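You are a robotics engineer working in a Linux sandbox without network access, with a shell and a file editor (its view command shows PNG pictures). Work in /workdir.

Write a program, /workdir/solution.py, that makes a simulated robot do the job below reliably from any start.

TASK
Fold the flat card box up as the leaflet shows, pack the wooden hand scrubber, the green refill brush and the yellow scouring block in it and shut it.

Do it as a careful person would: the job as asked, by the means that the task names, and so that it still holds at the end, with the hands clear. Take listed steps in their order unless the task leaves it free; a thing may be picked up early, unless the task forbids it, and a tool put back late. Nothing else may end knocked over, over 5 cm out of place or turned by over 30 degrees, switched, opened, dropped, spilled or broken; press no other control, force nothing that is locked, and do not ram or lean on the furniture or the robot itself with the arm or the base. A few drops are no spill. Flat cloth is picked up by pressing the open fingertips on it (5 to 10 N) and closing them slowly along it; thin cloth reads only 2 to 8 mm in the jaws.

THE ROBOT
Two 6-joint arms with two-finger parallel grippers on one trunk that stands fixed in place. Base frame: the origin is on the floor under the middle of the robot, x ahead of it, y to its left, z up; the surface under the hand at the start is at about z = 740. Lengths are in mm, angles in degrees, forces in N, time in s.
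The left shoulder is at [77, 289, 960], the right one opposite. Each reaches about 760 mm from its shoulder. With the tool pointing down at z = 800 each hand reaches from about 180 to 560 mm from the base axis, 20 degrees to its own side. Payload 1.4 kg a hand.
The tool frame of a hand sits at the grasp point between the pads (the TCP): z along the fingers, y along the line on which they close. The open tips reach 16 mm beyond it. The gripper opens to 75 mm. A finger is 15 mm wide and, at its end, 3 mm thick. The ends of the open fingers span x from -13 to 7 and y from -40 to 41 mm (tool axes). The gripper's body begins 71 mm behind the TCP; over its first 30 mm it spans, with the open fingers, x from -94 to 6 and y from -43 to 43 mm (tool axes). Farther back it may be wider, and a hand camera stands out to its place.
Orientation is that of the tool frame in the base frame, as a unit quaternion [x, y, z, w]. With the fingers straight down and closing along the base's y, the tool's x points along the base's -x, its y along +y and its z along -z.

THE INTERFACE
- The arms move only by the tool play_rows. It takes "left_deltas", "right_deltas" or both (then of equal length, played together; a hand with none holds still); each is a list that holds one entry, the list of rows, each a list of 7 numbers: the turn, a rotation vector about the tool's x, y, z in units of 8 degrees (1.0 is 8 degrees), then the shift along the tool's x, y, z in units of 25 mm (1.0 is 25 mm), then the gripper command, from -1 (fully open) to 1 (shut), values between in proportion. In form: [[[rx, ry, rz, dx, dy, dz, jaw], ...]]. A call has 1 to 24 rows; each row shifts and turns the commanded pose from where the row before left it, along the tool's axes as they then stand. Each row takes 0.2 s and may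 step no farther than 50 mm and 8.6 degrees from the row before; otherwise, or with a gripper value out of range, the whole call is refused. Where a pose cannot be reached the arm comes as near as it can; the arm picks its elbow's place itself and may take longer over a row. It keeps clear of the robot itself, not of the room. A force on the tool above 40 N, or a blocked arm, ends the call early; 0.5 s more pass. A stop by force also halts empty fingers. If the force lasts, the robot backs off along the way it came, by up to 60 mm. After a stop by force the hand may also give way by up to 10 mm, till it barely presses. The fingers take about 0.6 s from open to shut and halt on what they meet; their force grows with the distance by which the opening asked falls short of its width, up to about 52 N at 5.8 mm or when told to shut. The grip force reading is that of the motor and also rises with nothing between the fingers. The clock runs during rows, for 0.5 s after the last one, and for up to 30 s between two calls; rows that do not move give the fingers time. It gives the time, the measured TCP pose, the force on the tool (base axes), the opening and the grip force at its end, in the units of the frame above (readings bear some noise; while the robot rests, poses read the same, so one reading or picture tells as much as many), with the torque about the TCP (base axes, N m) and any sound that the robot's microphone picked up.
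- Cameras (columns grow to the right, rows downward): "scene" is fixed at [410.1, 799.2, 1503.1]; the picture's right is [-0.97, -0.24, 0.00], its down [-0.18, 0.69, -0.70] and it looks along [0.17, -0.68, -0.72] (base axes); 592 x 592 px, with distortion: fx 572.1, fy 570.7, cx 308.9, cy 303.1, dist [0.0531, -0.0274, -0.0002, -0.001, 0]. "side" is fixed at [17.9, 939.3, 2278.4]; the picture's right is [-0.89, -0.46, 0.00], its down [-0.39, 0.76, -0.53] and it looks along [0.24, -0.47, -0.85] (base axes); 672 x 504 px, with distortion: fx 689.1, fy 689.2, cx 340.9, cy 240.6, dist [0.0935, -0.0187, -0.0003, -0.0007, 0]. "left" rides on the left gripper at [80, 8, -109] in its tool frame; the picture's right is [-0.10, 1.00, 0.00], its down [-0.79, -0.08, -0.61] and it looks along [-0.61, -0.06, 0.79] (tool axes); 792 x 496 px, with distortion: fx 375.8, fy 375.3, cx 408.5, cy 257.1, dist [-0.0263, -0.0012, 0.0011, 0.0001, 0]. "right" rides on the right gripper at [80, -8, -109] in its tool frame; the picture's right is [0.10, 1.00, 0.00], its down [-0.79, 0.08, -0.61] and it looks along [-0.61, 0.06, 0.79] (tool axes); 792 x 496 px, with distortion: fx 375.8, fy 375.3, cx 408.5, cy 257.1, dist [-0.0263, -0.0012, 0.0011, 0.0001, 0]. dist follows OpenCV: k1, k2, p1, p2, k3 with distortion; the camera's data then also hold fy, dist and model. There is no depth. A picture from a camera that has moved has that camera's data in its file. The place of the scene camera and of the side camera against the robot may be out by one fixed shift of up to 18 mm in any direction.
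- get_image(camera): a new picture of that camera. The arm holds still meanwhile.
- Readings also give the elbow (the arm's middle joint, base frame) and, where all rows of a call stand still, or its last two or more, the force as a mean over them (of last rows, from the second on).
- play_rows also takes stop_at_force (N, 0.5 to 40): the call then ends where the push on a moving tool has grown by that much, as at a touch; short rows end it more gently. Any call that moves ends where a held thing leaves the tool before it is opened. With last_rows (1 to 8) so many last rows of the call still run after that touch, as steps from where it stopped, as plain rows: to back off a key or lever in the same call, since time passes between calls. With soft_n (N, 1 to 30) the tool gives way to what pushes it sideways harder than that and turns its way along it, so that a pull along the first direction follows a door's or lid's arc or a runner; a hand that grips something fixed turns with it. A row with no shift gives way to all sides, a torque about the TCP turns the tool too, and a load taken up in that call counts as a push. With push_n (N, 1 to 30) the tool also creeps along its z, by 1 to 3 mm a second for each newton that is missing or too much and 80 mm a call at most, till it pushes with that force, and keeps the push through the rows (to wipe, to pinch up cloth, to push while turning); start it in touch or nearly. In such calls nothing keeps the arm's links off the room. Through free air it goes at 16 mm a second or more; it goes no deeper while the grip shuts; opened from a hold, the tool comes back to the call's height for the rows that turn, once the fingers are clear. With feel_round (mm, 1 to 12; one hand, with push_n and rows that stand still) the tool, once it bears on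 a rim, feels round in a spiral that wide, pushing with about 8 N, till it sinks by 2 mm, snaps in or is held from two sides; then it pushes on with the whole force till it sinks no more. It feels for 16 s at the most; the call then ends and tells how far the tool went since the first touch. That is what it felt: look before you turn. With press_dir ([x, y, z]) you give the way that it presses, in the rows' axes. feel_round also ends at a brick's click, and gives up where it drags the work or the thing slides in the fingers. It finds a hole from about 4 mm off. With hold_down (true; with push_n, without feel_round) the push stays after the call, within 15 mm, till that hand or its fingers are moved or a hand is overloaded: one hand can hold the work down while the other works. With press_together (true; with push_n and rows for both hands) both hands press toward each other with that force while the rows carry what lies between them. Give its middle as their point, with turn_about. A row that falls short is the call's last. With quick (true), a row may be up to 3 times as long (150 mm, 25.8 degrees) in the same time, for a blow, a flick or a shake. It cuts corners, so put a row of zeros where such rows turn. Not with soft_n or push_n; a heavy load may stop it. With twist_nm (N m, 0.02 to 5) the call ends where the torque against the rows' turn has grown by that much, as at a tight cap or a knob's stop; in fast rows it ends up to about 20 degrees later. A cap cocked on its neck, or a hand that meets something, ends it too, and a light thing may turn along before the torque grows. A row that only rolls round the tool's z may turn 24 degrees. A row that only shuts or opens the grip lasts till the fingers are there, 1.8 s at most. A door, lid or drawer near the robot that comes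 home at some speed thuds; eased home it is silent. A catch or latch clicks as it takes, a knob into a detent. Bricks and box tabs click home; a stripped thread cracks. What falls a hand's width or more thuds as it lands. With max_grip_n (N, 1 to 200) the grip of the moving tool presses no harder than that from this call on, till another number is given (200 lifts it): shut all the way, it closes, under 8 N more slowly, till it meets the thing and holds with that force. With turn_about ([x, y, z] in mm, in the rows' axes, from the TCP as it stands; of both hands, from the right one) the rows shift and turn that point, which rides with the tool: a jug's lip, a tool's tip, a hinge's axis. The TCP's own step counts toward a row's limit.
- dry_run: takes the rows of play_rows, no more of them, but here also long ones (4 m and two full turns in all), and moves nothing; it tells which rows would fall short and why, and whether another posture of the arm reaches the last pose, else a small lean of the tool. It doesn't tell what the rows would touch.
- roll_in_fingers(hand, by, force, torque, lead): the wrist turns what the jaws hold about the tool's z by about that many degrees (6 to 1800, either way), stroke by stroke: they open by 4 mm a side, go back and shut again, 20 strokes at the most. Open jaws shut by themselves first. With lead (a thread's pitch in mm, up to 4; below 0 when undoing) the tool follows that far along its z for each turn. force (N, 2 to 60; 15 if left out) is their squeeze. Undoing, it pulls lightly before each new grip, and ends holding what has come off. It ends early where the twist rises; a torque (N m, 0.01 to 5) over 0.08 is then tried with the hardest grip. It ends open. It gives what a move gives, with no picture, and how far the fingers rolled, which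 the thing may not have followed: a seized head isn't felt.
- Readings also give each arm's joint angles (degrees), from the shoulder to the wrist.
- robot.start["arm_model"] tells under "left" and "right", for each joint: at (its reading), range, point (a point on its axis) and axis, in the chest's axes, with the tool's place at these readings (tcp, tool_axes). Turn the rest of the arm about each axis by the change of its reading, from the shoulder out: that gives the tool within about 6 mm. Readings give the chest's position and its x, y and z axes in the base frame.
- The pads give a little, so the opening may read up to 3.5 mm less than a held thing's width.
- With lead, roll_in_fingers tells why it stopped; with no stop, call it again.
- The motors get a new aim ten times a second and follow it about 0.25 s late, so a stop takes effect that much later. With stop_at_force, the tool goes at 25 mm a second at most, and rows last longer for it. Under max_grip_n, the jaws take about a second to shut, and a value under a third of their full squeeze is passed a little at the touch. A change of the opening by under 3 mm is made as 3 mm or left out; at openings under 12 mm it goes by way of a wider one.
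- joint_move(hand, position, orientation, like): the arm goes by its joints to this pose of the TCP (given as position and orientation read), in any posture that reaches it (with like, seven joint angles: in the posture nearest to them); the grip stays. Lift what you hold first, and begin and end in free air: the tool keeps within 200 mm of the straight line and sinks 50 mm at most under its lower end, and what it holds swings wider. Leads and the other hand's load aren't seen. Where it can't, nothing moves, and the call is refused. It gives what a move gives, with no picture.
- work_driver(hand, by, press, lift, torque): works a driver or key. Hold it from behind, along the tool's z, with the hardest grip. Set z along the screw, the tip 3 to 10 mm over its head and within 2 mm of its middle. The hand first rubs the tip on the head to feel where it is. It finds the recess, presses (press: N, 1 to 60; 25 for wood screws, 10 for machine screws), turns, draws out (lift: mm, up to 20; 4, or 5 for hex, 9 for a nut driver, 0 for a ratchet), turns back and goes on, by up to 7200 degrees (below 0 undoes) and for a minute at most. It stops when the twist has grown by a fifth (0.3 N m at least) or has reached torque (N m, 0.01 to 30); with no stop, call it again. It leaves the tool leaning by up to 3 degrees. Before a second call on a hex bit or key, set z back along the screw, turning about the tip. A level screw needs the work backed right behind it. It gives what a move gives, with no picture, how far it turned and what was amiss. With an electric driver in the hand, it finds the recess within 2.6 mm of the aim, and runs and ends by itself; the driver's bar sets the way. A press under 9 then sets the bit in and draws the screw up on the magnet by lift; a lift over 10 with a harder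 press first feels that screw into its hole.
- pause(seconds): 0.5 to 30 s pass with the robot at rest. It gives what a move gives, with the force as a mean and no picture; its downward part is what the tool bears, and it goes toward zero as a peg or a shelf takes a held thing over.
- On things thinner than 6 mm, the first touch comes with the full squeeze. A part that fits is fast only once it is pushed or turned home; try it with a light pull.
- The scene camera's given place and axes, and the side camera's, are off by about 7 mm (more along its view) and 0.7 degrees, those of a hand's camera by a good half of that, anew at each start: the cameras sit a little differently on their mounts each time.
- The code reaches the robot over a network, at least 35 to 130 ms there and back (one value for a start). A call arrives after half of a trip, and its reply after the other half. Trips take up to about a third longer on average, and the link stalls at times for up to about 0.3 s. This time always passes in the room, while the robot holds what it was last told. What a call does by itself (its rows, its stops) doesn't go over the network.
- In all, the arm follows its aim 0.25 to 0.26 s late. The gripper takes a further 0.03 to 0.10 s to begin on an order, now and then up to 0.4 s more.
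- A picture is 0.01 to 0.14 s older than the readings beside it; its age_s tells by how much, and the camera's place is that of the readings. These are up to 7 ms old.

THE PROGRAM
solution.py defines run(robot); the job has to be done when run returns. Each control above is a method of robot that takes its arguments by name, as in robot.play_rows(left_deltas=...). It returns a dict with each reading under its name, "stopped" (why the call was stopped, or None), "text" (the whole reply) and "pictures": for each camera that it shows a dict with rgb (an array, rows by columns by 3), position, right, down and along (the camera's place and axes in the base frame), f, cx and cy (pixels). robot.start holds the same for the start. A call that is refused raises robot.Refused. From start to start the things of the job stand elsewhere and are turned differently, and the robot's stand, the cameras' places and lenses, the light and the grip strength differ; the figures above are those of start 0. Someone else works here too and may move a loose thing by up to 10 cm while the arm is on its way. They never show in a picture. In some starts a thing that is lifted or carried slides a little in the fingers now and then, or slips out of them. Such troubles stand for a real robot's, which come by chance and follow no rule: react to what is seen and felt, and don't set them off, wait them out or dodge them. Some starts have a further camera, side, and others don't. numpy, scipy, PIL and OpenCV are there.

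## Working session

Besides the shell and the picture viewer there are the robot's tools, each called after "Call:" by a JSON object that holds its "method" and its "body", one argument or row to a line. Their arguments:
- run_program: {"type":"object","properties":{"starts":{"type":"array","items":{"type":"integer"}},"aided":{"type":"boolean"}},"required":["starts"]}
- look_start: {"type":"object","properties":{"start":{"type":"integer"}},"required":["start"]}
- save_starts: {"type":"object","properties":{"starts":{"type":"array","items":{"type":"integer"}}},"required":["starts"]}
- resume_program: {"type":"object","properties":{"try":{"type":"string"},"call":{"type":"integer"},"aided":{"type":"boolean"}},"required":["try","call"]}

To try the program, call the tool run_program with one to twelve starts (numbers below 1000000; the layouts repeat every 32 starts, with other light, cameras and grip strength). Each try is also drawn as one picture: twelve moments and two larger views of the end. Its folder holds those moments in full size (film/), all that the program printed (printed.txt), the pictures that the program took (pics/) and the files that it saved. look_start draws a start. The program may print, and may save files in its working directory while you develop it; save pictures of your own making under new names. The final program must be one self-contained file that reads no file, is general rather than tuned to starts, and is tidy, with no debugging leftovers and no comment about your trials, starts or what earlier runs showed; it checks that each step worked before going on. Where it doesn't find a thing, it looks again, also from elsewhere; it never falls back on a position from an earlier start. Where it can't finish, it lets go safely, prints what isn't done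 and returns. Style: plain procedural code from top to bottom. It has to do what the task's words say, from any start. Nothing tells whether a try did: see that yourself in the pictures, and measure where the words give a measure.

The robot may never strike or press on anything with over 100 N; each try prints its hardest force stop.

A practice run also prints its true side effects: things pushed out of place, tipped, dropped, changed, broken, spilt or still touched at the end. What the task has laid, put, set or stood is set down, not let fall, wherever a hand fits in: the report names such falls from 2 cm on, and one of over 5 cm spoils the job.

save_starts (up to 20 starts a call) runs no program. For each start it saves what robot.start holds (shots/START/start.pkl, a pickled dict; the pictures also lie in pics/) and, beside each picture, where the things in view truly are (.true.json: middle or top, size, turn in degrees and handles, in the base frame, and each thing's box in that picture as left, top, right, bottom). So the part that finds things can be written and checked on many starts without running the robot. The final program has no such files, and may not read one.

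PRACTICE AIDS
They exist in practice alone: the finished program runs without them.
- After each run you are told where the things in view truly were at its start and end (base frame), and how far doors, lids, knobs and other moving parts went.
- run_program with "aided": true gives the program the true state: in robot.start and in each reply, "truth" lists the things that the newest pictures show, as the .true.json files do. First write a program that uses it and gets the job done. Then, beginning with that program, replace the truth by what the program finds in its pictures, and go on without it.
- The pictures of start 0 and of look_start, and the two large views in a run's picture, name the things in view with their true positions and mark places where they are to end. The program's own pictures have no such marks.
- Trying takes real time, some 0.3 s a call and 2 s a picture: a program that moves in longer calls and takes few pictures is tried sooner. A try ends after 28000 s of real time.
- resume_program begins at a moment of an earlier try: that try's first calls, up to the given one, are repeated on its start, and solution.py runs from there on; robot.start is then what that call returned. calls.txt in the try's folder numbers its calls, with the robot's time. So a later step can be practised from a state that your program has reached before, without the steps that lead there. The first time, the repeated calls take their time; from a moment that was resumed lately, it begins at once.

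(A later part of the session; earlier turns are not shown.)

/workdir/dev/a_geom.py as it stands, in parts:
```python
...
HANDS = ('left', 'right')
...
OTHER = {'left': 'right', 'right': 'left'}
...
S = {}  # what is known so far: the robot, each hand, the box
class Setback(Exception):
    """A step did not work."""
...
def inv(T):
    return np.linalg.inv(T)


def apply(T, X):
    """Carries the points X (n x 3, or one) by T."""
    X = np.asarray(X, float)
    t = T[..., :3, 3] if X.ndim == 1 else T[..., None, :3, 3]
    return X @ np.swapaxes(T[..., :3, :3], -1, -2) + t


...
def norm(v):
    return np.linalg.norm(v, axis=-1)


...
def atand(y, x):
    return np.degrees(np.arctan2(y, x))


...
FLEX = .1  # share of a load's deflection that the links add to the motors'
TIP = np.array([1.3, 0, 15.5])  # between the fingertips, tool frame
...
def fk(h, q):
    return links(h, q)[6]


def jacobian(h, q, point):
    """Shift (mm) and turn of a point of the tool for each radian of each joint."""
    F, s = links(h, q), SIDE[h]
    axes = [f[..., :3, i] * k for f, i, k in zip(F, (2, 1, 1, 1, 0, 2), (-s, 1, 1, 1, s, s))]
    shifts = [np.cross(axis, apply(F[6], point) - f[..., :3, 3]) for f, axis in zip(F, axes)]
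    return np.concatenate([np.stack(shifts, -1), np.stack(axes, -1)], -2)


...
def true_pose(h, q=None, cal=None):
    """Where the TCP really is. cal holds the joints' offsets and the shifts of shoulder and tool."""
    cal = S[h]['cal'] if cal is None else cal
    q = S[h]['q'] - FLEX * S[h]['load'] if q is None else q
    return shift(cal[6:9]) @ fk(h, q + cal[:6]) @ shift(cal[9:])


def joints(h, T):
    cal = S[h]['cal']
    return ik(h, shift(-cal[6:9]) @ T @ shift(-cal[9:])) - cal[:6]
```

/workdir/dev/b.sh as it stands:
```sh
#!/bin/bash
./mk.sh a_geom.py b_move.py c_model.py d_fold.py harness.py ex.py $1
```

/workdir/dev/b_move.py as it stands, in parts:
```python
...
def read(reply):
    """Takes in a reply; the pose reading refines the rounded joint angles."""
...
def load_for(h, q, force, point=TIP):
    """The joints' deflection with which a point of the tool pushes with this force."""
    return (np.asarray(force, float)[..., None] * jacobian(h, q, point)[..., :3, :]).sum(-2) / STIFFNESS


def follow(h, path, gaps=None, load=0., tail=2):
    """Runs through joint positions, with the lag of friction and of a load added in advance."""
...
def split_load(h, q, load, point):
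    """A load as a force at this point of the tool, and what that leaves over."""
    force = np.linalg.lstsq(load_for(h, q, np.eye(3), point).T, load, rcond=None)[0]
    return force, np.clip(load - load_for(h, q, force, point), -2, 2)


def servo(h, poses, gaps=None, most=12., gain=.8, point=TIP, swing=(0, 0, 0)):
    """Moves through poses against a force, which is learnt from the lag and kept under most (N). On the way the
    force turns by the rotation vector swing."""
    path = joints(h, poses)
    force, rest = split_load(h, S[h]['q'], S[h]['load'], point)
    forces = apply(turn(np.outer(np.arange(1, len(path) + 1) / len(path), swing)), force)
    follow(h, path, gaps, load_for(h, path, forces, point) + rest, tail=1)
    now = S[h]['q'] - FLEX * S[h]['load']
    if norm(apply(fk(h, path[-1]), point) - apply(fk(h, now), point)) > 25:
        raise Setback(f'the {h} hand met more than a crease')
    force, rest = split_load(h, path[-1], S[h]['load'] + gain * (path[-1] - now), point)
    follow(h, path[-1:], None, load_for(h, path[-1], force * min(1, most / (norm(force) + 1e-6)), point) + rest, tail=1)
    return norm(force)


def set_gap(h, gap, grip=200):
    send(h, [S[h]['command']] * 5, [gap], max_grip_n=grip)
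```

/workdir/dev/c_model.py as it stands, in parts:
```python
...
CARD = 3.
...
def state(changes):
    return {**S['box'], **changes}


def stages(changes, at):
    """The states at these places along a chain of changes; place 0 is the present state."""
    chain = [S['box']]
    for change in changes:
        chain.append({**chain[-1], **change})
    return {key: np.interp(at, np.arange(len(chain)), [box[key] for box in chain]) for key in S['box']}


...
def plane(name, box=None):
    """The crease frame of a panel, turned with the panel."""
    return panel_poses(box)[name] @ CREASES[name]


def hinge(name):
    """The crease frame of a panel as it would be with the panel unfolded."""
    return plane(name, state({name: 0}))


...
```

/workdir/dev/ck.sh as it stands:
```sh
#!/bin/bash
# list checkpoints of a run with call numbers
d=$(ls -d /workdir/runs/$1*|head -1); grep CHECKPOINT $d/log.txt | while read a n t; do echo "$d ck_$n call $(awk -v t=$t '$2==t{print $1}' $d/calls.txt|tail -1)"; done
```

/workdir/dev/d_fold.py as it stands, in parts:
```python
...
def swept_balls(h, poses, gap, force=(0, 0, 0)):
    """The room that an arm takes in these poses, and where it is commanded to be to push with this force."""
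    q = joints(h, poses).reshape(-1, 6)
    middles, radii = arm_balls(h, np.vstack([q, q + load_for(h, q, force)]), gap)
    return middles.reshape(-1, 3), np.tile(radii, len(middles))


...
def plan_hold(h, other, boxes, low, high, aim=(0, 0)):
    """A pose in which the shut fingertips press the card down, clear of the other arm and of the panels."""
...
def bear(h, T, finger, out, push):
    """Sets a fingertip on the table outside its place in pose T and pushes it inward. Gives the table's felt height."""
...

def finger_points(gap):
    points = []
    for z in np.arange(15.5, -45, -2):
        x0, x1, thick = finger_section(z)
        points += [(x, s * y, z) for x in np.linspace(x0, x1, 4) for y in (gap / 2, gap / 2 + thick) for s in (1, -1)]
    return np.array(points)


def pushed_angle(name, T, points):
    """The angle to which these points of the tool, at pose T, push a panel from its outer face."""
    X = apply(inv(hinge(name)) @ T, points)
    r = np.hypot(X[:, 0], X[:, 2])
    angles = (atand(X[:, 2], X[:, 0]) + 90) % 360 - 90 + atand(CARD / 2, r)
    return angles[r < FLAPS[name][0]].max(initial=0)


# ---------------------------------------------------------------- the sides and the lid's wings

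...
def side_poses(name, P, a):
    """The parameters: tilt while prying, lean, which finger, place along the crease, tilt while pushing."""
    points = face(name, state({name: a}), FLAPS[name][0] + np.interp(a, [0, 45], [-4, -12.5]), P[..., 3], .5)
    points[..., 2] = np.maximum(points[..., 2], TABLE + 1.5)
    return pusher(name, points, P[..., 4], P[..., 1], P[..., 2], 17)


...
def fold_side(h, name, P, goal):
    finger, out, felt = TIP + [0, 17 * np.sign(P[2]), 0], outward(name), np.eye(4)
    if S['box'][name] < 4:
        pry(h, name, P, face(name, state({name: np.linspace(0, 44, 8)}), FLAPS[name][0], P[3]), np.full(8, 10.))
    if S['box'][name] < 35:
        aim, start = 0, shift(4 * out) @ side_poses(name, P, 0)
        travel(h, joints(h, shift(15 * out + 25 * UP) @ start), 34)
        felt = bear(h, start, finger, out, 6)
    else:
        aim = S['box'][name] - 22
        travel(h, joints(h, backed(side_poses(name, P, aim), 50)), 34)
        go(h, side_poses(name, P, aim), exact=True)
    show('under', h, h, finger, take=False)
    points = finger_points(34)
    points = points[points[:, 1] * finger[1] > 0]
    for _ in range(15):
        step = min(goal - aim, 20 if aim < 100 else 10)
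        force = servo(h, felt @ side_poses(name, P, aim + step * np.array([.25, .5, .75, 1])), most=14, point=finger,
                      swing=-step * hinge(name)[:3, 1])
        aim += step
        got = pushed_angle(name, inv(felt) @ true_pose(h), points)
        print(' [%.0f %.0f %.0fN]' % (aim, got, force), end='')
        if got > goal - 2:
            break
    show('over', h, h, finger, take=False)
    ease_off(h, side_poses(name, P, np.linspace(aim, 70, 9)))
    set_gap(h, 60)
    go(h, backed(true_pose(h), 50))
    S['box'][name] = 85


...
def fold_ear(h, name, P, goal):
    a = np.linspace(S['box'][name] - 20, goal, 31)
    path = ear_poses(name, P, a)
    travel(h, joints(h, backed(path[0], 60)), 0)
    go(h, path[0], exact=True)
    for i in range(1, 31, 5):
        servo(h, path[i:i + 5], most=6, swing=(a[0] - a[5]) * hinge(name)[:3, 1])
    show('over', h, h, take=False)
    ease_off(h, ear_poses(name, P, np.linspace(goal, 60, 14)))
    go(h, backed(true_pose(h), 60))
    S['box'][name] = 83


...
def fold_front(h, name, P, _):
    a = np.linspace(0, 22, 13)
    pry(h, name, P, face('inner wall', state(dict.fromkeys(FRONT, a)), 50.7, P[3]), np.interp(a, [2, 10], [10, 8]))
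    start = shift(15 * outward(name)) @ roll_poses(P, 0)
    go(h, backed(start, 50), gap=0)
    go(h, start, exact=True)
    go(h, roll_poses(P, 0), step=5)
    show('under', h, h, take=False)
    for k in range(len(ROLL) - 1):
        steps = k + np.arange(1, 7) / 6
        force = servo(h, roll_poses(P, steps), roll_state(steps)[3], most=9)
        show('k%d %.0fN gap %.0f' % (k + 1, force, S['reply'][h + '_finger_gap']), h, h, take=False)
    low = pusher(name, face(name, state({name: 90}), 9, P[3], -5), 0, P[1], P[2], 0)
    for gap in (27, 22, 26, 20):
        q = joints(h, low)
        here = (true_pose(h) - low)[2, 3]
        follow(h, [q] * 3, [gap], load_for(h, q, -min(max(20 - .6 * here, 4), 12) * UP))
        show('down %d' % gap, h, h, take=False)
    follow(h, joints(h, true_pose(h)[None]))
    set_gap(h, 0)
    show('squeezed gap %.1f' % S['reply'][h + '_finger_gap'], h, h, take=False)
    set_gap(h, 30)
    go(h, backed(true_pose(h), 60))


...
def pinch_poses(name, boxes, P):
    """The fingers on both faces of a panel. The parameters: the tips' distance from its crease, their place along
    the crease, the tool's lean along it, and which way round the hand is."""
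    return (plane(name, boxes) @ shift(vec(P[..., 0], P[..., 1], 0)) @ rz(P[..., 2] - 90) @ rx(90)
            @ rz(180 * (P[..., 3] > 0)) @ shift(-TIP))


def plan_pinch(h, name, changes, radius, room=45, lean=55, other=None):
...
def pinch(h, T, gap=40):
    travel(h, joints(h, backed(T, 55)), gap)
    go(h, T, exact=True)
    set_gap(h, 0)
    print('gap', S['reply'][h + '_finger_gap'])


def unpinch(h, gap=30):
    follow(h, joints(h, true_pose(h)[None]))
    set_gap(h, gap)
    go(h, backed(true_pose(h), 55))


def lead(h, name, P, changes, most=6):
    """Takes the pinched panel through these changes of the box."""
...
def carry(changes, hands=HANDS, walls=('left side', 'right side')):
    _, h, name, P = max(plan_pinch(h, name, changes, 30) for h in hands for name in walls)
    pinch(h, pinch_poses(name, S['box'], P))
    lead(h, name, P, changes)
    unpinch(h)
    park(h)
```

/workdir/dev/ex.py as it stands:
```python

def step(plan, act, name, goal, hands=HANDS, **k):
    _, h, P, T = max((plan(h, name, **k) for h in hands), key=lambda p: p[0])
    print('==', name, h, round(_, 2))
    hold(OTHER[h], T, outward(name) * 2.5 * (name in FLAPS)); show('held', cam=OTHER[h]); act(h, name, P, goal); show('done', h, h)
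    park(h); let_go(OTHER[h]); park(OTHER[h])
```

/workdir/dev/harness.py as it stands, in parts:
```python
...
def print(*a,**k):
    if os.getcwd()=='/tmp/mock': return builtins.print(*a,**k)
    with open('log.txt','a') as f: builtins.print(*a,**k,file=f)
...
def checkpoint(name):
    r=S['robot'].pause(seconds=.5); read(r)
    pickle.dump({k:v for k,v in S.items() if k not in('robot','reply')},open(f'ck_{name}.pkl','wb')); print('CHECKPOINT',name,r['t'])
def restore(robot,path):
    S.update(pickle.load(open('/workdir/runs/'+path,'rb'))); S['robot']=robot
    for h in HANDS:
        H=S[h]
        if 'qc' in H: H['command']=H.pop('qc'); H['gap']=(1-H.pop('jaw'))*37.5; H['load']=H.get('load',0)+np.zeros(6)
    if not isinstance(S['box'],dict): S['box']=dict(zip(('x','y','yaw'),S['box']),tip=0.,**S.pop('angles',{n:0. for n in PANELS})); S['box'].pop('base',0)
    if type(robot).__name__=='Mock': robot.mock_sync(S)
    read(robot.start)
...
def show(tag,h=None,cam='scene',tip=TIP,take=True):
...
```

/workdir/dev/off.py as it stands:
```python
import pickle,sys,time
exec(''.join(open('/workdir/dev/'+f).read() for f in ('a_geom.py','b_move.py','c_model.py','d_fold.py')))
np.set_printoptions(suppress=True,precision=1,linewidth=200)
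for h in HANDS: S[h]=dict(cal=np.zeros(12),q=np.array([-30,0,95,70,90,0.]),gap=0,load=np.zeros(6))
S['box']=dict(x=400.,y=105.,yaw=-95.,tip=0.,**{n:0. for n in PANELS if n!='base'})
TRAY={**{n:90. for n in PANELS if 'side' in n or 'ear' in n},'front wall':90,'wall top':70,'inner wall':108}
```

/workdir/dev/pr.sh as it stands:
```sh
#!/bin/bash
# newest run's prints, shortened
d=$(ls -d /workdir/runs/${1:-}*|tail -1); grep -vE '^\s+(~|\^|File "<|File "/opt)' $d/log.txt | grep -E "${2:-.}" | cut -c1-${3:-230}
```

Call:
{"method": "resume_program", "body": {
  "try": "044_start12",
  "call": 625,
  "aided": true
}}

```text
start 12: the program crashed; ended at 1160 s after 100 calls; force stops 0; side effects: order box lid is still touched; picture: runs/045_start12/film.png
truly, at the start (base frame, mm): flat card box middle [370.0, 119.0, 741.0], turned -96.0 degrees; wooden hand scrubber middle [410.0, -338.0, 754.0], turned 14.0 degrees; flat card box inside top [372.0, 119.0, 743.0], turned -96.0 degrees; green refill brush middle [397.0, -254.0, 754.0], turned -170.0 degrees; yellow scouring block middle [379.0, -171.0, 754.0], turned 7.0 degrees; flat card box right front ear middle [255.0, 7.0, 741.0], turned to -0.0 degrees (shut 90.0, open 0.0); flat card box front wall middle [267.0, 130.0, 741.0], turned to -0.0 degrees (shut 90.0, open 0.0); flat card box right side middle [357.0, -3.0, 741.0], turned to 0.0 degrees (shut 90.0, open 0.0); flat card box wall top middle [237.0, 133.0, 741.0], turned to -0.0 degrees (shut 90.0, open 0.0); flat card box inner wall middle [208.0, 136.0, 741.0], turned to -0.0 degrees (shut 90.0, open 0.0); flat card box right back ear middle [459.0, -14.0, 741.0], turned to 0.0 degrees (shut 90.0, open 0.0); grey order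 tray middle [395.0, -254.0, 746.0], turned 10.0 degrees; flat card box left front ear middle [281.0, 252.0, 741.0], turned to -0.0 degrees (shut 90.0, open 0.0); flat card box back wall middle [473.0, 108.0, 741.0], turned to -0.0 degrees (shut 90.0, open 0.0); flat card box left side middle [383.0, 242.0, 741.0], turned to 0.0 degrees (shut 90.0, open 0.0); flat card box left back ear middle [485.0, 231.0, 741.0], turned to 0.0 degrees (shut 90.0, open 0.0)
truly, at the end (base frame, mm): flat card box middle [314.0, 100.0, 785.0], turned -92.0 degrees; wooden hand scrubber middle [410.0, -338.0, 754.0], turned 14.0 degrees; flat card box inside top [316.0, 100.0, 785.0], turned -92.0 degrees; green refill brush middle [397.0, -254.0, 754.0], turned -170.0 degrees; yellow scouring block middle [379.0, -171.0, 754.0], turned 7.0 degrees; flat card box lid middle [502.0, 94.0, 741.0], turned to 0.0 degrees (shut 90.0, open 0.0); flat card box back wall middle [404.0, 97.0, 741.0], turned to 34.3 degrees (shut 90.0, open 0.0); flat card box right lid wing middle [502.0, -10.0, 758.0], turned to 53.1 degrees (shut 90.0, open 0.0); flat card box left lid wing middle [508.0, 186.0, 762.0], turned to 88.2 degrees (shut 90.0, open 0.0); flat card box left back ear middle [392.0, 164.0, 765.0], turned to 88.7 degrees (shut 90.0, open 0.0); flat card box right back ear middle [389.0, 30.0, 764.0], turned to 86.1 degrees (shut 90.0, open 0.0); flat card box lid flap middle [595.0, 91.0, 742.0], turned to 0.0 degrees (shut 90.0, open 0.0); flat card box left side middle [332.0, 195.0, 807.0], turned to 90.9 degrees (shut 90.0, open 0.0); flat card box right side middle [326.0, 3.0, 807.0], turned to 89.5 degrees (shut 90.0, open 0.0); flat card box inner wall middle [272.0, 101.0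, 847.0], turned to 93.8 degrees (shut 90.0, open 0.0); flat card box wall top middle [283.0, 101.0, 870.0], turned to 85.4 degrees (shut 90.0, open 0.0)
truly, parts that move: flat card box right front ear turns from 90 (shut) to 0 (open) degrees: -0 at the start, -0 to -0 on the way, -0 at the end; flat card box front wall turns from 90 (shut) to 0 (open) degrees: -0 at the start, -0 to -0 on the way, -0 at the end; flat card box right side turns from 90 (shut) to 0 (open) degrees: 0 at the start, 0 to 89.5 on the way, 89.5 at the end; flat card box wall top turns from 90 (shut) to 0 (open) degrees: -0 at the start, -0 to 85.4 on the way, 85.4 at the end; flat card box inner wall turns from 90 (shut) to 0 (open) degrees: -0 at the start, -0 to 93.8 on the way, 93.8 at the end; flat card box right back ear turns from 90 (shut) to 0 (open) degrees: 0 at the start, 0 to 89.8 on the way, 86.1 at the end; flat card box left front ear turns from 90 (shut) to 0 (open) degrees: -0 at the start, -0 to -0 on the way, -0 at the end; flat card box back wall turns from 90 (shut) to 0 (open) degrees: -0 at the start, -0 to 90.3 on the way, 34.3 at the end
Traceback (most recent call last):
  File "solution.py", line 944, in run
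    step(plan_side, fold_side, h + ' lid wing', 156, [h])
    ~~~~^^^^^^^^^^^^^^^^^^^^^^^^^^^^^^^^^^^^^^^^^^^^^^^^^
  File "solution.py", line 936, in step
    hold(OTHER[h], T, outward(name) * 2.5 * (name in FLAPS)); show('held', cam=OTHER[h]); act(h, name, P, goal); show('done', h, h)
                                                                                          ~~~^^^^^^^^^^^^^^^^^^
  File "solution.py", line 719, in fold_side
    force = servo(h, felt @ side_poses(name, P, aim + step * np.array([.25, .5, .75, 1])), most=14, point=finger,
  File "solution.py", line 300, in servo
    raise Setback(f'the {h} hand met more than a crease')
<run_path>.Setback: the right hand met more than a crease
```

```bash
cd /workdir/dev && ./pr.sh 045 . 300 | sed -E 's/(LS|RS|LB|RB|WT|IW|LF|RF|FW)=[0-9]+ //g'; ./ck.sh 045
```

```text
hold right [ 24. -21.  24.  15. 174.] -0.41
left lid wing left [   8.   -0.    1. -212.   38.] -0.0
== left lid wing left -0.41
held box [313, 100, 785] -92.0 t34 BW=34 LW=1
table tip [-141.9  210.3    4.7] F [-1.3 -9.4  6.4]
bears tip [-136.   210.3    5.1] F [-10.3  -5.9   1.1]
off box [313, 100, 785] -92.0 t34 BW=34 LW=16 tip [-159.7  211.8   31.4] F [ 0.5  9.1 -0.2]
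table tip [-144.5  213.     5.9] F [-1.  -0.9  7.5]
bears tip [-121.4  210.3    5.8] F [-4.4  7.  -1.3]
under box [313, 100, 785] -92.0 t34 BW=34 LW=21 tip [-121.4  210.3    5.8] F [-4.4  7.  -1.3]
 [20 25 3N] [40 38 2N] [60 56 3N] [80 75 4N] [100 106 5N] [110 118 3N] [120 124 2N] [130 131 1N] [140 135 2N] [150 146 3N] [156 155 3N]over box [313, 100, 785] -92.0 t34 BW=34 LW=153 tip [-61.8 212.1  20.9] F [-0.5  0.2  3.6]
done box [313, 100, 785] -92.0 t34 BW=34 LW=88 tip [-127.7  210.5   80.7] F [ 1.6 -7.3  1.1]
CHECKPOINT leftwing 1098.2
hold left [-21. -29. -11. -15. 177.] -0.46
right lid wing right [  9.   6.  -1. 206.  38.] -0.02
== right lid wing right -0.48
held box [313, 100, 785] -92.0 t34 BW=34 LW=88
table tip [145.1 202.7  -0.4] F [ 4.7 -7.7  5.2]
bears tip [135.3 201.5  -0.3] F [12.5 -2.   1.7]
off box [314, 100, 785] -92.0 t34 BW=34 LW=88 RW=16 tip [156.7 202.5  25.1] F [-2.5  5.4 -1.1]
table tip [143.7 206.1   0. ] F [ 2.2 -3.7  7.5]
bears tip [120.5 201.3   2.6] F [ 3.4 -3.4  1.1]
under box [314, 100, 785] -92.0 t34 BW=34 LW=88 RW=24 tip [120.5 201.3   2.6] F [ 3.4 -3.4  1.1]
 [20 29 3N] [40 35 1N] [60 46 2N] [80 63 3N] [100 98 5N]
/workdir/runs/045_start12 ck_leftwing call 685
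```

```bash
cd /workdir/dev
python3 - <<'EOF'
s=open('b_move.py').read()
a=s.index('def servo('); b=s.index('def set_gap(')
s=s[:a]+'''def lag(h, q, point):
    """How far a point of the tool is from where these joint angles would put it."""
    miss = apply(fk(h, q), point) - apply(fk(h, S[h]['q'] - FLEX * S[h]['load']), point)
    if norm(miss) > 30:
        raise Setback(f'the {h} hand is far off its path')
    return miss


def push(h, poses, ways, force, gaps=None, most=12., point=TIP):
    """Moves through poses while pushing along these ways. Gives the force that the lag at the end calls for."""
    path = joints(h, poses)
    loads = load_for(h, path, ways, point)
    follow(h, path, gaps, force * loads, tail=1)
    give = ways[-1] @ jacobian(h, path[-1], point)[:3] @ np.radians(loads[-1])
    force = np.clip(force + .8 * lag(h, path[-1], point) @ ways[-1] / give, 0, most)
    follow(h, path[-1:], None, force * loads[-1], tail=1)
    return force


def servo(h, poses, gaps=None, most=12., gain=.8, point=TIP):
    """Moves through poses against a load, which is learnt from the lag and kept under most (N)."""
    path = joints(h, poses)
    force, rest = split_load(h, S[h]['q'], S[h]['load'], point)
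    follow(h, path, gaps, load_for(h, path, force, point) + rest, tail=1)
    lag(h, path[-1], point)
    force, rest = split_load(h, path[-1], (1 + gain * FLEX) * S[h]['load'] + gain * (path[-1] - S[h]['q']), point)
    follow(h, path[-1:], None, load_for(h, path[-1], force * min(1, most / (norm(force) + 1e-6)), point) + rest, tail=1)
    return norm(force)


'''+s[b:]
open('b_move.py','w').write(s)
s=open('d_fold.py').read()
a=s.index("    for _ in range(15):"); b=s.index("        got = pushed_angle")
s=s[:a]+'''    force = 3
    for _ in range(15):
        a = aim + min(goal - aim, 20 if aim < 130 else 10) * np.array([.25, .5, .75, 1])
        ways = plane(name, state({name: np.maximum(a + 12, 45)}))[:, :3, 2]
        aim, force = a[-1], push(h, felt @ side_poses(name, P, a), ways, force, point=finger)
'''+s[b:]
s=s.replace("print(' [%.0f %.0f %.0fN]' % (aim, got, force), end='')","print(' [%.0f %.0f %.1fN r%.0f]' % (aim, got, force, norm(apply(inv(hinge(name)) @ inv(felt) @ true_pose(h), finger)[::2])), end='')")
s=s.replace("    for i in range(1, 31, 5):\n        servo(h, path[i:i + 5], most=6, swing=(a[0] - a[5]) * hinge(name)[:3, 1])","    ways, force = plane(name, state({name: a + 10}))[:, :3, 2], 0\n    for i in range(1, 31, 5):\n        force = push(h, path[i:i + 5], ways[i:i + 5], force, most=6)")
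s=s.replace("bear(h, start, finger, out, 6)","bear(h, start, finger, out, 5)")
open('d_fold.py','w').write(s)
EOF
cat > e21.py <<'EOF'


def run(robot):
    restore(robot, '045_start12/ck_leftwing.pkl')
    for h in HANDS[1:]:
        step(plan_side, fold_side, h + ' lid wing', 157, [h])
        checkpoint(h + 'wing')
EOF
./b.sh e21.py && OPENBLAS_NUM_THREADS=1 python3 mock.py 12 2>&1| cut -c1-200 | grep -v ' box '|tail -4
```

```text
table tip [147.7 201.9 -11. ] F [ 0.2 -0.5 -0.2]
bears tip [115.5 200.2  -5.9] F [ 0.2 -0.5 -0.2]
CHECKPOINT rightwing 0.0
calls 44 rows 333
```

Call:
{"method": "resume_program", "body": {
  "try": "045_start12",
  "call": 685,
  "aided": true
}}

```text
start 12: the program ran to its end; ended at 1193 s after 59 calls; force stops 0; side effects: none; picture: runs/046_start12/film.png
truly, at the start (base frame, mm): flat card box middle [370.0, 119.0, 741.0], turned -96.0 degrees; wooden hand scrubber middle [410.0, -338.0, 754.0], turned 14.0 degrees; flat card box inside top [372.0, 119.0, 743.0], turned -96.0 degrees; green refill brush middle [397.0, -254.0, 754.0], turned -170.0 degrees; yellow scouring block middle [379.0, -171.0, 754.0], turned 7.0 degrees; flat card box right front ear middle [255.0, 7.0, 741.0], turned to -0.0 degrees (shut 90.0, open 0.0); flat card box front wall middle [267.0, 130.0, 741.0], turned to -0.0 degrees (shut 90.0, open 0.0); flat card box right side middle [357.0, -3.0, 741.0], turned to 0.0 degrees (shut 90.0, open 0.0); flat card box wall top middle [237.0, 133.0, 741.0], turned to -0.0 degrees (shut 90.0, open 0.0); flat card box inner wall middle [208.0, 136.0, 741.0], turned to -0.0 degrees (shut 90.0, open 0.0); flat card box right back ear middle [459.0, -14.0, 741.0], turned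 to 0.0 degrees (shut 90.0, open 0.0); grey order tray middle [395.0, -254.0, 746.0], turned 10.0 degrees; flat card box left front ear middle [281.0, 252.0, 741.0], turned to -0.0 degrees (shut 90.0, open 0.0); flat card box back wall middle [473.0, 108.0, 741.0], turned to -0.0 degrees (shut 90.0, open 0.0); flat card box left side middle [383.0, 242.0, 741.0], turned to 0.0 degrees (shut 90.0, open 0.0); flat card box left back ear middle [485.0, 231.0, 741.0], turned to 0.0 degrees (shut 90.0, open 0.0)
truly, at the end (base frame, mm): flat card box middle [314.0, 100.0, 785.0], turned -92.0 degrees; wooden hand scrubber middle [410.0, -338.0, 754.0], turned 14.0 degrees; flat card box inside top [316.0, 100.0, 785.0], turned -92.0 degrees; green refill brush middle [397.0, -254.0, 754.0], turned -170.0 degrees; yellow scouring block middle [379.0, -171.0, 754.0], turned 7.0 degrees; flat card box left side middle [332.0, 195.0, 807.0], turned to 90.9 degrees (shut 90.0, open 0.0); grey order tray middle [395.0, -254.0, 746.0], turned 10.0 degrees; flat card box wall top middle [283.0, 101.0, 870.0], turned to 85.4 degrees (shut 90.0, open 0.0); flat card box front wall middle [266.0, 102.0, 850.0], turned to 89.5 degrees (shut 90.0, open 0.0); flat card box left back ear middle [392.0, 164.0, 765.0], turned to 88.7 degrees (shut 90.0, open 0.0); tea towel middle [591.0, 582.0, 760.0], its own corners [[704.0, 507.0, 769.0], [704.0, 656.0, 745.0], [490.0, 656.0, 745.0], [482.0, 511.0, 764.0]], 25% lying open; white towel tub middle [593.0, 580.0, 765.0], turned -90.0 degrees; flat card box left lid wing middle [508.0, 186.0, 762.0], turned to 88.2 degrees (shut 90.0, open 0.0)
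truly, parts that move: flat card box right front ear turns from 90 (shut) to 0 (open) degrees: -0 at the start, -0 to -0 on the way, -0 at the end; flat card box front wall turns from 90 (shut) to 0 (open) degrees: -0 at the start, -0 to 89.5 on the way, 89.5 at the end; flat card box right side turns from 90 (shut) to 0 (open) degrees: 0 at the start, 0 to 89.5 on the way, 89.5 at the end; flat card box wall top turns from 90 (shut) to 0 (open) degrees: -0 at the start, -0 to 85.4 on the way, 85.4 at the end; flat card box inner wall turns from 90 (shut) to 0 (open) degrees: -0 at the start, -0 to -0 on the way, -0 at the end; flat card box right back ear turns from 90 (shut) to 0 (open) degrees: 0 at the start, 0 to 86.2 on the way, 86.1 at the end; flat card box left front ear turns from 90 (shut) to 0 (open) degrees: -0 at the start, -0 to -0 on the way, -0 at the end; flat card box back wall turns from 90 (shut) to 0 (open) degrees: -0 at the start, -0 to 34.4 on the way, 34.2 at the end
```

```bash
cd /workdir/dev && ./pr.sh 046 . 400 | sed -E 's/(LS|RS|LB|RB|WT|IW|LF|RF|FW)=[0-9]+ //g'; ./ck.sh 046
```

```text
hold left [-21. -29. -11. -15. 177.] -0.46
right lid wing right [  9.   6.  -1. 206.  38.] -0.02
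== right lid wing right -0.48
held box [313, 100, 785] -92.0 t34 BW=34 LW=88
table tip [141.9 203.4  -0. ] F [-0.2  1.3  6.1]
bears tip [135.3 202.5  -0.4] F [15.5 -6.9  1.3]
off box [314, 100, 785] -92.0 t34 BW=34 LW=88 RW=16 tip [155.7 203.3  26.9] F [-3.7  5.4 -0.4]
table tip [143.8 206.2  -0.4] F [ 1.4 -2.6  7.1]
bears tip [121.5 200.3   1.2] F [ 3.8 -4.6  1. ]
under box [314, 100, 785] -92.0 t34 BW=34 LW=88 RW=22 tip [121.5 200.3   1.2] F [ 3.8 -4.6  1. ]
 [20 33 2.3N r32] [40 44 2.3N r31] [60 50 3.0N r31] [80 63 4.2N r29] [100 71 6.1N r23] [120 106 4.8N r7] [140 136 3.1N r6] [150 147 1.8N r5] [157 180 0.7N r4]over box [314, 100, 785] -92.0 t34 BW=34 LW=88 RW=53 tip [ 89.2 199.3   0.6] F [10.3 -8.6  4.5]
done box [314, 100, 785] -92.0 t34 BW=34 LW=88 RW=29 tip [129.7 194.8  66.7] F [-2.9  4.5 -0.2]
CHECKPOINT rightwing 1193.3
/workdir/runs/046_start12 ck_rightwing call 744
```

```bash
cd /workdir/dev && python3 - <<'EOF'
s=open('d_fold.py').read()
a=s.index('def finger_points('); b=s.index('# ---------------------------------------------------------------- the sides')
s=s[:a]+'''def pushed_angle(name, T, gap):
    """The angle to which the fingertips, at pose T, push a panel from its outer face; gap's sign picks the finger."""
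    X = apply(inv(hinge(name)) @ T, [(x, gap / 2 + y * np.sign(gap), 15.5) for x in (-4.2, 6.8) for y in (0, 2.4)])
    return ((atand(X[:, 2], X[:, 0]) + 90) % 360 - 90 + atand(CARD / 2, norm(X[:, ::2]))).max()


'''+s[b:]
a=s.index("    points = finger_points(34)"); b=s.index("    show('over', h, h, finger")
s=s[:a]+'''    force = 3
    for _ in range(24):
        aim = pushed_angle(name, inv(felt) @ true_pose(h), 2 * finger[1])
        print(' [%.0f %.1fN r%.0f]' % (aim, force, norm(apply(inv(hinge(name)) @ inv(felt) @ true_pose(h), finger)[::2])), end='')
        if aim > goal - 2:
            break
        a = aim + min(goal - aim, 18) * np.array([1, 2, 3]) / 3
        ways = plane(name, state({name: a + np.interp(a, [0, 45], [40, 0])}))[:, :3, 2]
        force = push(h, felt @ side_poses(name, P, a), ways, force, point=finger)
'''+s[b:]
s=s.replace("        aim, start = 0, shift","        start = shift")
open('d_fold.py','w').write(s)
EOF
./b.sh e21.py && OPENBLAS_NUM_THREADS=1 python3 mock.py 12 2>&1| cut -c1-200 | grep -v ' box '|tail -4
```

```text
table tip [147.7 201.9 -11. ] F [ 0.2 -0.5 -0.2]
bears tip [115.5 200.2  -5.9] F [ 0.2 -0.5 -0.2]
CHECKPOINT rightwing 0.0
calls 40 rows 312
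```

Call:
{"method": "resume_program", "body": {
  "try": "045_start12",
  "call": 685,
  "aided": true
}}

```text
start 12: the program ran to its end; ended at 1190 s after 58 calls; force stops 0; side effects: none; picture: runs/047_start12/film.png
truly, at the start (base frame, mm): flat card box middle [370.0, 119.0, 741.0], turned -96.0 degrees; wooden hand scrubber middle [410.0, -338.0, 754.0], turned 14.0 degrees; flat card box inside top [372.0, 119.0, 743.0], turned -96.0 degrees; green refill brush middle [397.0, -254.0, 754.0], turned -170.0 degrees; yellow scouring block middle [379.0, -171.0, 754.0], turned 7.0 degrees; flat card box right front ear middle [255.0, 7.0, 741.0], turned to -0.0 degrees (shut 90.0, open 0.0); flat card box front wall middle [267.0, 130.0, 741.0], turned to -0.0 degrees (shut 90.0, open 0.0); flat card box right side middle [357.0, -3.0, 741.0], turned to 0.0 degrees (shut 90.0, open 0.0); flat card box wall top middle [237.0, 133.0, 741.0], turned to -0.0 degrees (shut 90.0, open 0.0); flat card box inner wall middle [208.0, 136.0, 741.0], turned to -0.0 degrees (shut 90.0, open 0.0); flat card box right back ear middle [459.0, -14.0, 741.0], turned to 0.0 degrees (shut 90.0, open 0.0); grey order tray middle [395.0, -254.0, 746.0], turned 10.0 degrees; flat card box left front ear middle [281.0, 252.0, 741.0], turned to -0.0 degrees (shut 90.0, open 0.0); flat card box back wall middle [473.0, 108.0, 741.0], turned to -0.0 degrees (shut 90.0, open 0.0); flat card box left side middle [383.0, 242.0, 741.0], turned to 0.0 degrees (shut 90.0, open 0.0); flat card box left back ear middle [485.0, 231.0, 741.0], turned to 0.0 degrees (shut 90.0, open 0.0)
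truly, at the end (base frame, mm): flat card box middle [314.0, 100.0, 785.0], turned -92.0 degrees; wooden hand scrubber middle [410.0, -338.0, 754.0], turned 14.0 degrees; flat card box inside top [316.0, 100.0, 785.0], turned -92.0 degrees; green refill brush middle [397.0, -254.0, 754.0], turned -170.0 degrees; yellow scouring block middle [379.0, -171.0, 754.0], turned 7.0 degrees; flat card box left side middle [332.0, 195.0, 807.0], turned to 90.9 degrees (shut 90.0, open 0.0); grey order tray middle [395.0, -254.0, 746.0], turned 10.0 degrees; flat card box wall top middle [283.0, 101.0, 870.0], turned to 85.4 degrees (shut 90.0, open 0.0); flat card box front wall middle [265.0, 102.0, 850.0], turned to 89.5 degrees (shut 90.0, open 0.0); flat card box left back ear middle [392.0, 164.0, 765.0], turned to 88.7 degrees (shut 90.0, open 0.0); tea towel middle [591.0, 582.0, 760.0], its own corners [[704.0, 507.0, 769.0], [704.0, 656.0, 745.0], [490.0, 656.0, 745.0], [482.0, 511.0, 764.0]], 25% lying open; white towel tub middle [593.0, 580.0, 765.0], turned -90.0 degrees; flat card box left lid wing middle [508.0, 186.0, 762.0], turned to 88.2 degrees (shut 90.0, open 0.0)
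truly, parts that move: flat card box right front ear turns from 90 (shut) to 0 (open) degrees: -0 at the start, -0 to -0 on the way, -0 at the end; flat card box front wall turns from 90 (shut) to 0 (open) degrees: -0 at the start, -0 to 89.5 on the way, 89.5 at the end; flat card box right side turns from 90 (shut) to 0 (open) degrees: 0 at the start, 0 to 89.5 on the way, 89.5 at the end; flat card box wall top turns from 90 (shut) to 0 (open) degrees: -0 at the start, -0 to 85.4 on the way, 85.4 at the end; flat card box inner wall turns from 90 (shut) to 0 (open) degrees: -0 at the start, -0 to -0 on the way, -0 at the end; flat card box right back ear turns from 90 (shut) to 0 (open) degrees: 0 at the start, 0 to 86.1 on the way, 86.1 at the end; flat card box left front ear turns from 90 (shut) to 0 (open) degrees: -0 at the start, -0 to -0 on the way, -0 at the end; flat card box back wall turns from 90 (shut) to 0 (open) degrees: -0 at the start, -0 to 34.3 on the way, 34.3 at the end
```

```bash
cd /workdir/dev && ./pr.sh 047 . 500 | sed -E 's/(LS|RS|LB|RB|WT|IW|LF|RF|FW)=[0-9]+ //g'; ./ck.sh 047
```

```text
hold left [-21. -29. -11. -15. 177.] -0.46
right lid wing right [  9.   6.  -1. 206.  38.] -0.02
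== right lid wing right -0.48
held box [313, 100, 785] -92.0 t34 BW=34 LW=88
table tip [143.3 205.6  -0.5] F [-1.   2.1  6.2]
bears tip [135.3 203.2  -0.6] F [16.  -8.7  0.7]
off box [314, 100, 785] -92.0 t34 BW=34 LW=88 RW=18 tip [155.4 203.4  25.3] F [-4.4  7.3 -1.2]
table tip [144.9 205.9   0.1] F [ 1.4 -3.5  6.9]
bears tip [119.8 198.5   3.4] F [ 3.3 -5.2  1.4]
under box [314, 100, 785] -92.0 t34 BW=34 LW=88 RW=26 tip [119.8 198.5   3.4] F [ 3.3 -5.2  1.4]
 [14 3.0N r28] [36 2.4N r31] [50 2.7N r30] [59 3.3N r30] [62 4.3N r30] [74 5.3N r30] [90 5.4N r30] [112 5.2N r32] [132 4.5N r33] [154 4.3N r33] [158 4.3N r33]over box [314, 100, 785] -92.0 t34 BW=34 LW=88 RW=158 tip [ 62.5 204.   13.3] F [ 2.8 -5.8  4.5]
done box [314, 100, 785] -92.0 t34 BW=34 LW=88 RW=89 tip [125.1 196.8  70.6] F [-2.4  4.5 -1.5]
CHECKPOINT rightwing 1190.3
/workdir/runs/047_start12 ck_rightwing call 743
```

```bash
cd /workdir/dev
cat >> d_fold.py <<'EOF'


# ---------------------------------------------------------------- the lid

CREASING = [{'back wall': 45, 'lid': 25}, {'lid': 58}, {'back wall': 38, 'lid': 15, 'lid flap': 95}]


def plan_flap(h, name):
    value, _, _, P = plan_pinch(h, name, CREASING, 18, 30, 25)
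    boxes = stages(CREASING, np.arange(0, 3.1, .5))
    T, held = plan_hold(OTHER[h], swept_balls(h, pinch_poses(name, boxes, P), 20), boxes, (-50, -40), (50, 30))
    return value + held, h, P, T


def fold_flap(h, name, P, _):
    pinch(h, pinch_poses(name, S['box'], P))
    lead(h, name, P, CREASING + [{'back wall': 45, 'lid': 25, 'lid flap': 50}])
    unpinch(h)
EOF
cat > /tmp/t.py <<'EOF'
exec(open('/workdir/dev/off.py').read())
S['box'].update(TRAY,**{'back wall':35,'left lid wing':88,'right lid wing':88})
for x,y,yaw in ((380,100,-12),(350,100,0),(400,100,-25),(350,100,-25),(420,130,-12)):
    S['box'].update(x=x,y=y,yaw=yaw); print(x,y,yaw, plan_flap('left','lid flap')[0])
EOF
OPENBLAS_NUM_THREADS=1 python3 /tmp/t.py
cat > e22.py <<'EOF'


def run(robot):
    restore(robot, '047_start12/ck_rightwing.pkl')
    carry([{'x': 370, 'y': 100, 'yaw': -12}, {'tip': 0}])
    show('lowered'); show('lowered', cam='side'); checkpoint('lowered')
    step(plan_flap, fold_flap, 'lid flap', 0, ['left'])
    show('creased', cam='side'); checkpoint('creased')
EOF
./b.sh e22.py && OPENBLAS_NUM_THREADS=1 python3 mock.py 12 2>&1| cut -c1-200 | grep -v ' box '|tail -14
```

```text
pinch left lid flap [18. -0. 25.  0.] -0.39
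hold right [  9. -43.  84.  32.  15.] -0.49
380 100 -12 -0.8800275983058279
pinch left lid flap [18. -0. 19.  0.] -0.02
hold right [ 11. -47.  70.  18.  29.] -0.92
350 100 0 -0.9440360141860913
pinch left lid flap [18. 30. 25.  0.] -5.52
hold right [  5. -40.  90.  33.   3.] -0.35
400 100 -25 -5.863635349570343
pinch left lid flap [18. 30. 25.  0.] -2.68
hold right [  9. -35.  59.  18.  14.] -0.31
350 100 -25 -2.983528594504323
pinch left lid flap [18. 30. 25.  1.] -1.31
hold right [  7. -42.  93.  18.   9.] -0.48
420 130 -12 -1.7931994156026052
pinch right right side [ 30. -45. -55.  -0.] -2.26
gap 0.0
CHECKPOINT lowered 0.0
pinch left lid flap [18.  1. 25.  1.] -0.58
hold right [ 18. -42. 109.  21.  12.] -0.46
== lid flap left -1.05
MOCK: limit left [-34.  47.  71.  88.  40. -46.]
MOCK: limit left [-35.  50.  69.  88.  37. -49.]
MOCK: limit left [-35.  52.  68.  88.  34. -52.]
MOCK: limit left [-35.  52.  68.  88.  34. -52.]
MOCK: limit left [-35.  52.  68.  88.  34. -52.]
gap 0.0
CHECKPOINT creased 0.0
calls 55 rows 400
```

```bash
cd /workdir/dev && sed -i 's/CREASING, 18, 30, 25)/CREASING, 18, 30, 40)/' d_fold.py && cat > e22.py <<'EOF'


def run(robot):
    restore(robot, '047_start12/ck_rightwing.pkl')
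    carry([{'x': 370, 'y': 100, 'yaw': -8}, {'tip': 58, 'back wall': 58}, {'tip': 46, 'back wall': 46}, {'tip': 0}])
    show('lowered'); show('lowered', cam='side'); checkpoint('lowered')
    step(plan_flap, fold_flap, 'lid flap', 0, ['left'])
    show('creased', cam='side'); checkpoint('creased')
EOF
./b.sh e22.py && OPENBLAS_NUM_THREADS=1 python3 mock.py 12 2>&1| cut -c1-200 | grep -v ' box '|tail -14
```

```text
pinch left left side [ 30. -32.  15.   1.] -1.07
pinch left right side [ 30.  45. -28.  -1.] -0.5
pinch right left side [30. 45. 55.  0.] -8.88
pinch right right side [ 30. -45. -53.   1.] -12.07
gap 0.0
CHECKPOINT lowered 0.0
pinch left lid flap [18. -0. 20.  0.] -0.03
hold right [ 12. -37.  94.  29.  -4.] -0.65
== lid flap left -0.68
gap 0.0
CHECKPOINT creased 0.0
calls 61 rows 418
```

Call:
{"method": "resume_program", "body": {
  "try": "047_start12",
  "call": 743,
  "aided": true
}}

```text
start 12: the program ran to its end; ended at 1313 s after 87 calls; force stops 0; side effects: none; picture: runs/048_start12/film.png
truly, at the start (base frame, mm): flat card box middle [370.0, 119.0, 741.0], turned -96.0 degrees; wooden hand scrubber middle [410.0, -338.0, 754.0], turned 14.0 degrees; flat card box inside top [372.0, 119.0, 743.0], turned -96.0 degrees; green refill brush middle [397.0, -254.0, 754.0], turned -170.0 degrees; yellow scouring block middle [379.0, -171.0, 754.0], turned 7.0 degrees; flat card box right front ear middle [255.0, 7.0, 741.0], turned to -0.0 degrees (shut 90.0, open 0.0); flat card box front wall middle [267.0, 130.0, 741.0], turned to -0.0 degrees (shut 90.0, open 0.0); flat card box right side middle [357.0, -3.0, 741.0], turned to 0.0 degrees (shut 90.0, open 0.0); flat card box wall top middle [237.0, 133.0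, 741.0], turned to -0.0 degrees (shut 90.0, open 0.0); flat card box inner wall middle [208.0, 136.0, 741.0], turned to -0.0 degrees (shut 90.0, open 0.0); flat card box right back ear middle [459.0, -14.0, 741.0], turned to 0.0 degrees (shut 90.0, open 0.0); grey order tray middle [395.0, -254.0, 746.0], turned 10.0 degrees; flat card box left front ear middle [281.0, 252.0, 741.0], turned to -0.0 degrees (shut 90.0, open 0.0); flat card box back wall middle [473.0, 108.0, 741.0], turned to -0.0 degrees (shut 90.0, open 0.0); flat card box left side middle [383.0, 242.0, 741.0], turned to 0.0 degrees (shut 90.0, open 0.0); flat card box left back ear middle [485.0, 231.0, 741.0], turned to 0.0 degrees (shut 90.0, open 0.0)
truly, at the end (base frame, mm): flat card box middle [368.0, 102.0, 741.0], turned -8.0 degrees; wooden hand scrubber middle [410.0, -338.0, 754.0], turned 14.0 degrees; flat card box inside top [368.0, 104.0, 743.0], turned -8.0 degrees; green refill brush middle [397.0, -254.0, 754.0], turned -170.0 degrees; yellow scouring block middle [379.0, -171.0, 754.0], turned 7.0 degrees; flat card box lid flap middle [389.0, 261.0, 928.0], turned to 45.4 degrees (shut 90.0, open 0.0); flat card box left lid wing middle [293.0, 240.0, 852.0], turned to 88.1 degrees (shut 90.0, open 0.0); flat card box lid middle [387.0, 245.0, 841.0], turned to 30.2 degrees (shut 90.0, open 0.0); flat card box right lid wing middle [476.0, 214.0, 852.0], turned to 89.3 degrees (shut 90.0, open 0.0); grey order tray middle [395.0, -254.0, 746.0], turned 10.0 degrees; flat card box left back ear middle [312.0, 184.0, 768.0], turned to 88.8 degrees (shut 90.0, open 0.0); flat card box back wall middle [381.0, 199.0, 758.0], turned to 38.7 degrees (shut 90.0, open 0.0); flat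 card box right back ear middle [445.0, 167.0, 768.0], turned to 87.2 degrees (shut 90.0, open 0.0); tea towel middle [591.0, 582.0, 760.0], its own corners [[704.0, 507.0, 769.0], [704.0, 656.0, 745.0], [490.0, 656.0, 745.0], [482.0, 511.0, 764.0]], 25% lying open; white towel tub middle [593.0, 580.0, 765.0], turned -90.0 degrees; flat card box left side middle [272.0, 115.0, 768.0], turned to 90.9 degrees (shut 90.0, open 0.0)
truly, parts that move: flat card box right front ear turns from 90 (shut) to 0 (open) degrees: -0 at the start, -0 to -0 on the way, -0 at the end; flat card box front wall turns from 90 (shut) to 0 (open) degrees: -0 at the start, -0 to 89.5 on the way, 89.5 at the end; flat card box right side turns from 90 (shut) to 0 (open) degrees: 0 at the start, 0 to 89.5 on the way, 89.4 at the end; flat card box wall top turns from 90 (shut) to 0 (open) degrees: -0 at the start, -0 to 85.4 on the way, 85.4 at the end; flat card box inner wall turns from 90 (shut) to 0 (open) degrees: -0 at the start, -0 to 93.8 on the way, 93.8 at the end; flat card box right back ear turns from 90 (shut) to 0 (open) degrees: 0 at the start, 0 to 88.2 on the way, 87.2 at the end; flat card box left front ear turns from 90 (shut) to 0 (open) degrees: -0 at the start, -0 to -0 on the way, -0 at the end; flat card box back wall turns from 90 (shut) to 0 (open) degrees: -0 at the start, -0 to 68.7 on the way, 38.7 at the end
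```

```bash
cd /workdir/dev && ./pr.sh 048 . 300 | sed -E 's/(LS|RS|LB|RB|WT|IW|LF|RF|FW)=[0-9]+ //g'; ./ck.sh 048
```

```text
pinch left left side [ 30. -32.  15.   1.] -1.07
pinch left right side [ 30.  45. -28.  -1.] -0.5
pinch right left side [30. 45. 55.  0.] -8.88
pinch right right side [ 30. -45. -53.   1.] -12.07
gap 2.0
lead 0N box [333, 108, 785] -69.0 t34 BW=34 LW=88 RW=89 tip [ 63.7 117.   42.9] F [-2.9 -3.4 -1. ]
lead 1N box [345, 112, 789] -47.0 t34 BW=34 LW=88 RW=89 tip [ 18.5 152.5  43.6] F [-0.2 -0.6 -2.4]
lead 1N box [359, 113, 789] -27.0 t34 BW=34 LW=88 RW=89 tip [-21.4 171.7  43.5] F [ 2.1  7.7 -1.9]
lead 2N box [367, 115, 791] -8.0 t34 BW=34 LW=88 RW=89 tip [-59.8 170.8  43.7] F [-0.3 -3.5 -1.2]
lead 1N box [371, 127, 802] -8.0 t46 BW=44 LW=88 RW=89 tip [96.7 75.8 44.9] F [-4.6  0.2  1.2]
lead 1N box [375, 138, 811] -8.0 t58 BW=55 LID=2 LW=88 RW=89 tip [99.3 85.2 46. ] F [-0.9 -0.4  1.4]
lead 1N box [369, 126, 800] -8.0 t46 BW=44 LID=1 LW=88 RW=89 tip [94.8 76.8 43.1] F [-0.7 -0.1 -3.6]
lead 1N box [372, 105, 773] -8.0 t21 BW=34 LW=88 RW=89 tip [101.   59.1  41. ] F [ 1.1 -0.6  0. ]
lead 1N box [368, 100, 746] -8.0 t1 BW=34 LW=88 RW=89 tip [96.7 47.3 32.4] F [-4.8  1.2 -0.2]
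lowered box [367, 101, 741] -8.0 t0 BW=33 LW=88 RW=89 MOVED [367. 101.  -8.   0.]
lowered box [367, 101, 741] -8.0 t0 BW=33 LW=88 RW=89
CHECKPOINT lowered 1244.3
pinch left lid flap [18. -2. 29.  0.] -0.06
hold right [  1. -38.  77.  45.   2.] -0.44
== lid flap left -0.5
held box [367, 101, 741] -8.0 t0 BW=33 RW=89
gap 2.3
lead 0N box [367, 101, 741] -8.0 t0 BW=48 LID=1 FL=2 LW=88 RW=89 tip [  3.2 215.5 163.6] F [ 3.1 -0.3 -1.7]
lead 1N box [367, 101, 741] -8.0 t0 BW=60 LID=4 FL=5 LW=88 RW=89 tip [  4.2 170.5 193.6] F [-1.1  2.5  7.3]
lead 4N box [367, 101, 741] -8.0 t0 BW=68 LID=12 FL=9 LW=88 RW=89 tip [  5.2 122.4 210.1] F [-6.3  3.2 11.4]
lead 3N box [368, 101, 741] -8.0 t0 BW=45 LID=59 FL=-2 LW=88 RW=89 tip [  5.8  76.4 197. ] F [-0.9  0.6  0.2]
lead 2N box [368, 101, 741] -8.0 t0 BW=31 LID=52 FL=40 LW=88 RW=89 tip [  5.1 131.9 188. ] F [ 5.4 -2.9  1.3]
lead 2N box [368, 101, 741] -8.0 t0 BW=24 LID=34 FL=88 LW=88 RW=89 tip [  5.1 186.2 154.8] F [ 2.8  1.2 -2.5]
lead 2N box [368, 101, 741] -8.0 t0 BW=33 LID=32 FL=67 LW=88 RW=89 tip [  5.2 168.5 175.6] F [ 3.2  1.  -0.5]
lead 2N box [368, 101, 741] -8.0 t0 BW=41 LID=32 FL=46 LW=88 RW=89 tip [  5.1 152.3 190.1] F [ 7.4 -1.5  0.9]
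done box [368, 101, 741] -8.0 t0 BW=39 LID=30 FL=45 LW=88 tip [-23.3 129.7 234.6] F [ 2.4  1.4 -2.2]
creased box [368, 102, 741] -8.0 t0 BW=39 LID=30 FL=45 LW=88 RW=89
CHECKPOINT creased 1312.9
/workdir/runs/048_start12 ck_lowered call 785
/workdir/runs/048_start12 ck_creased call 830
```

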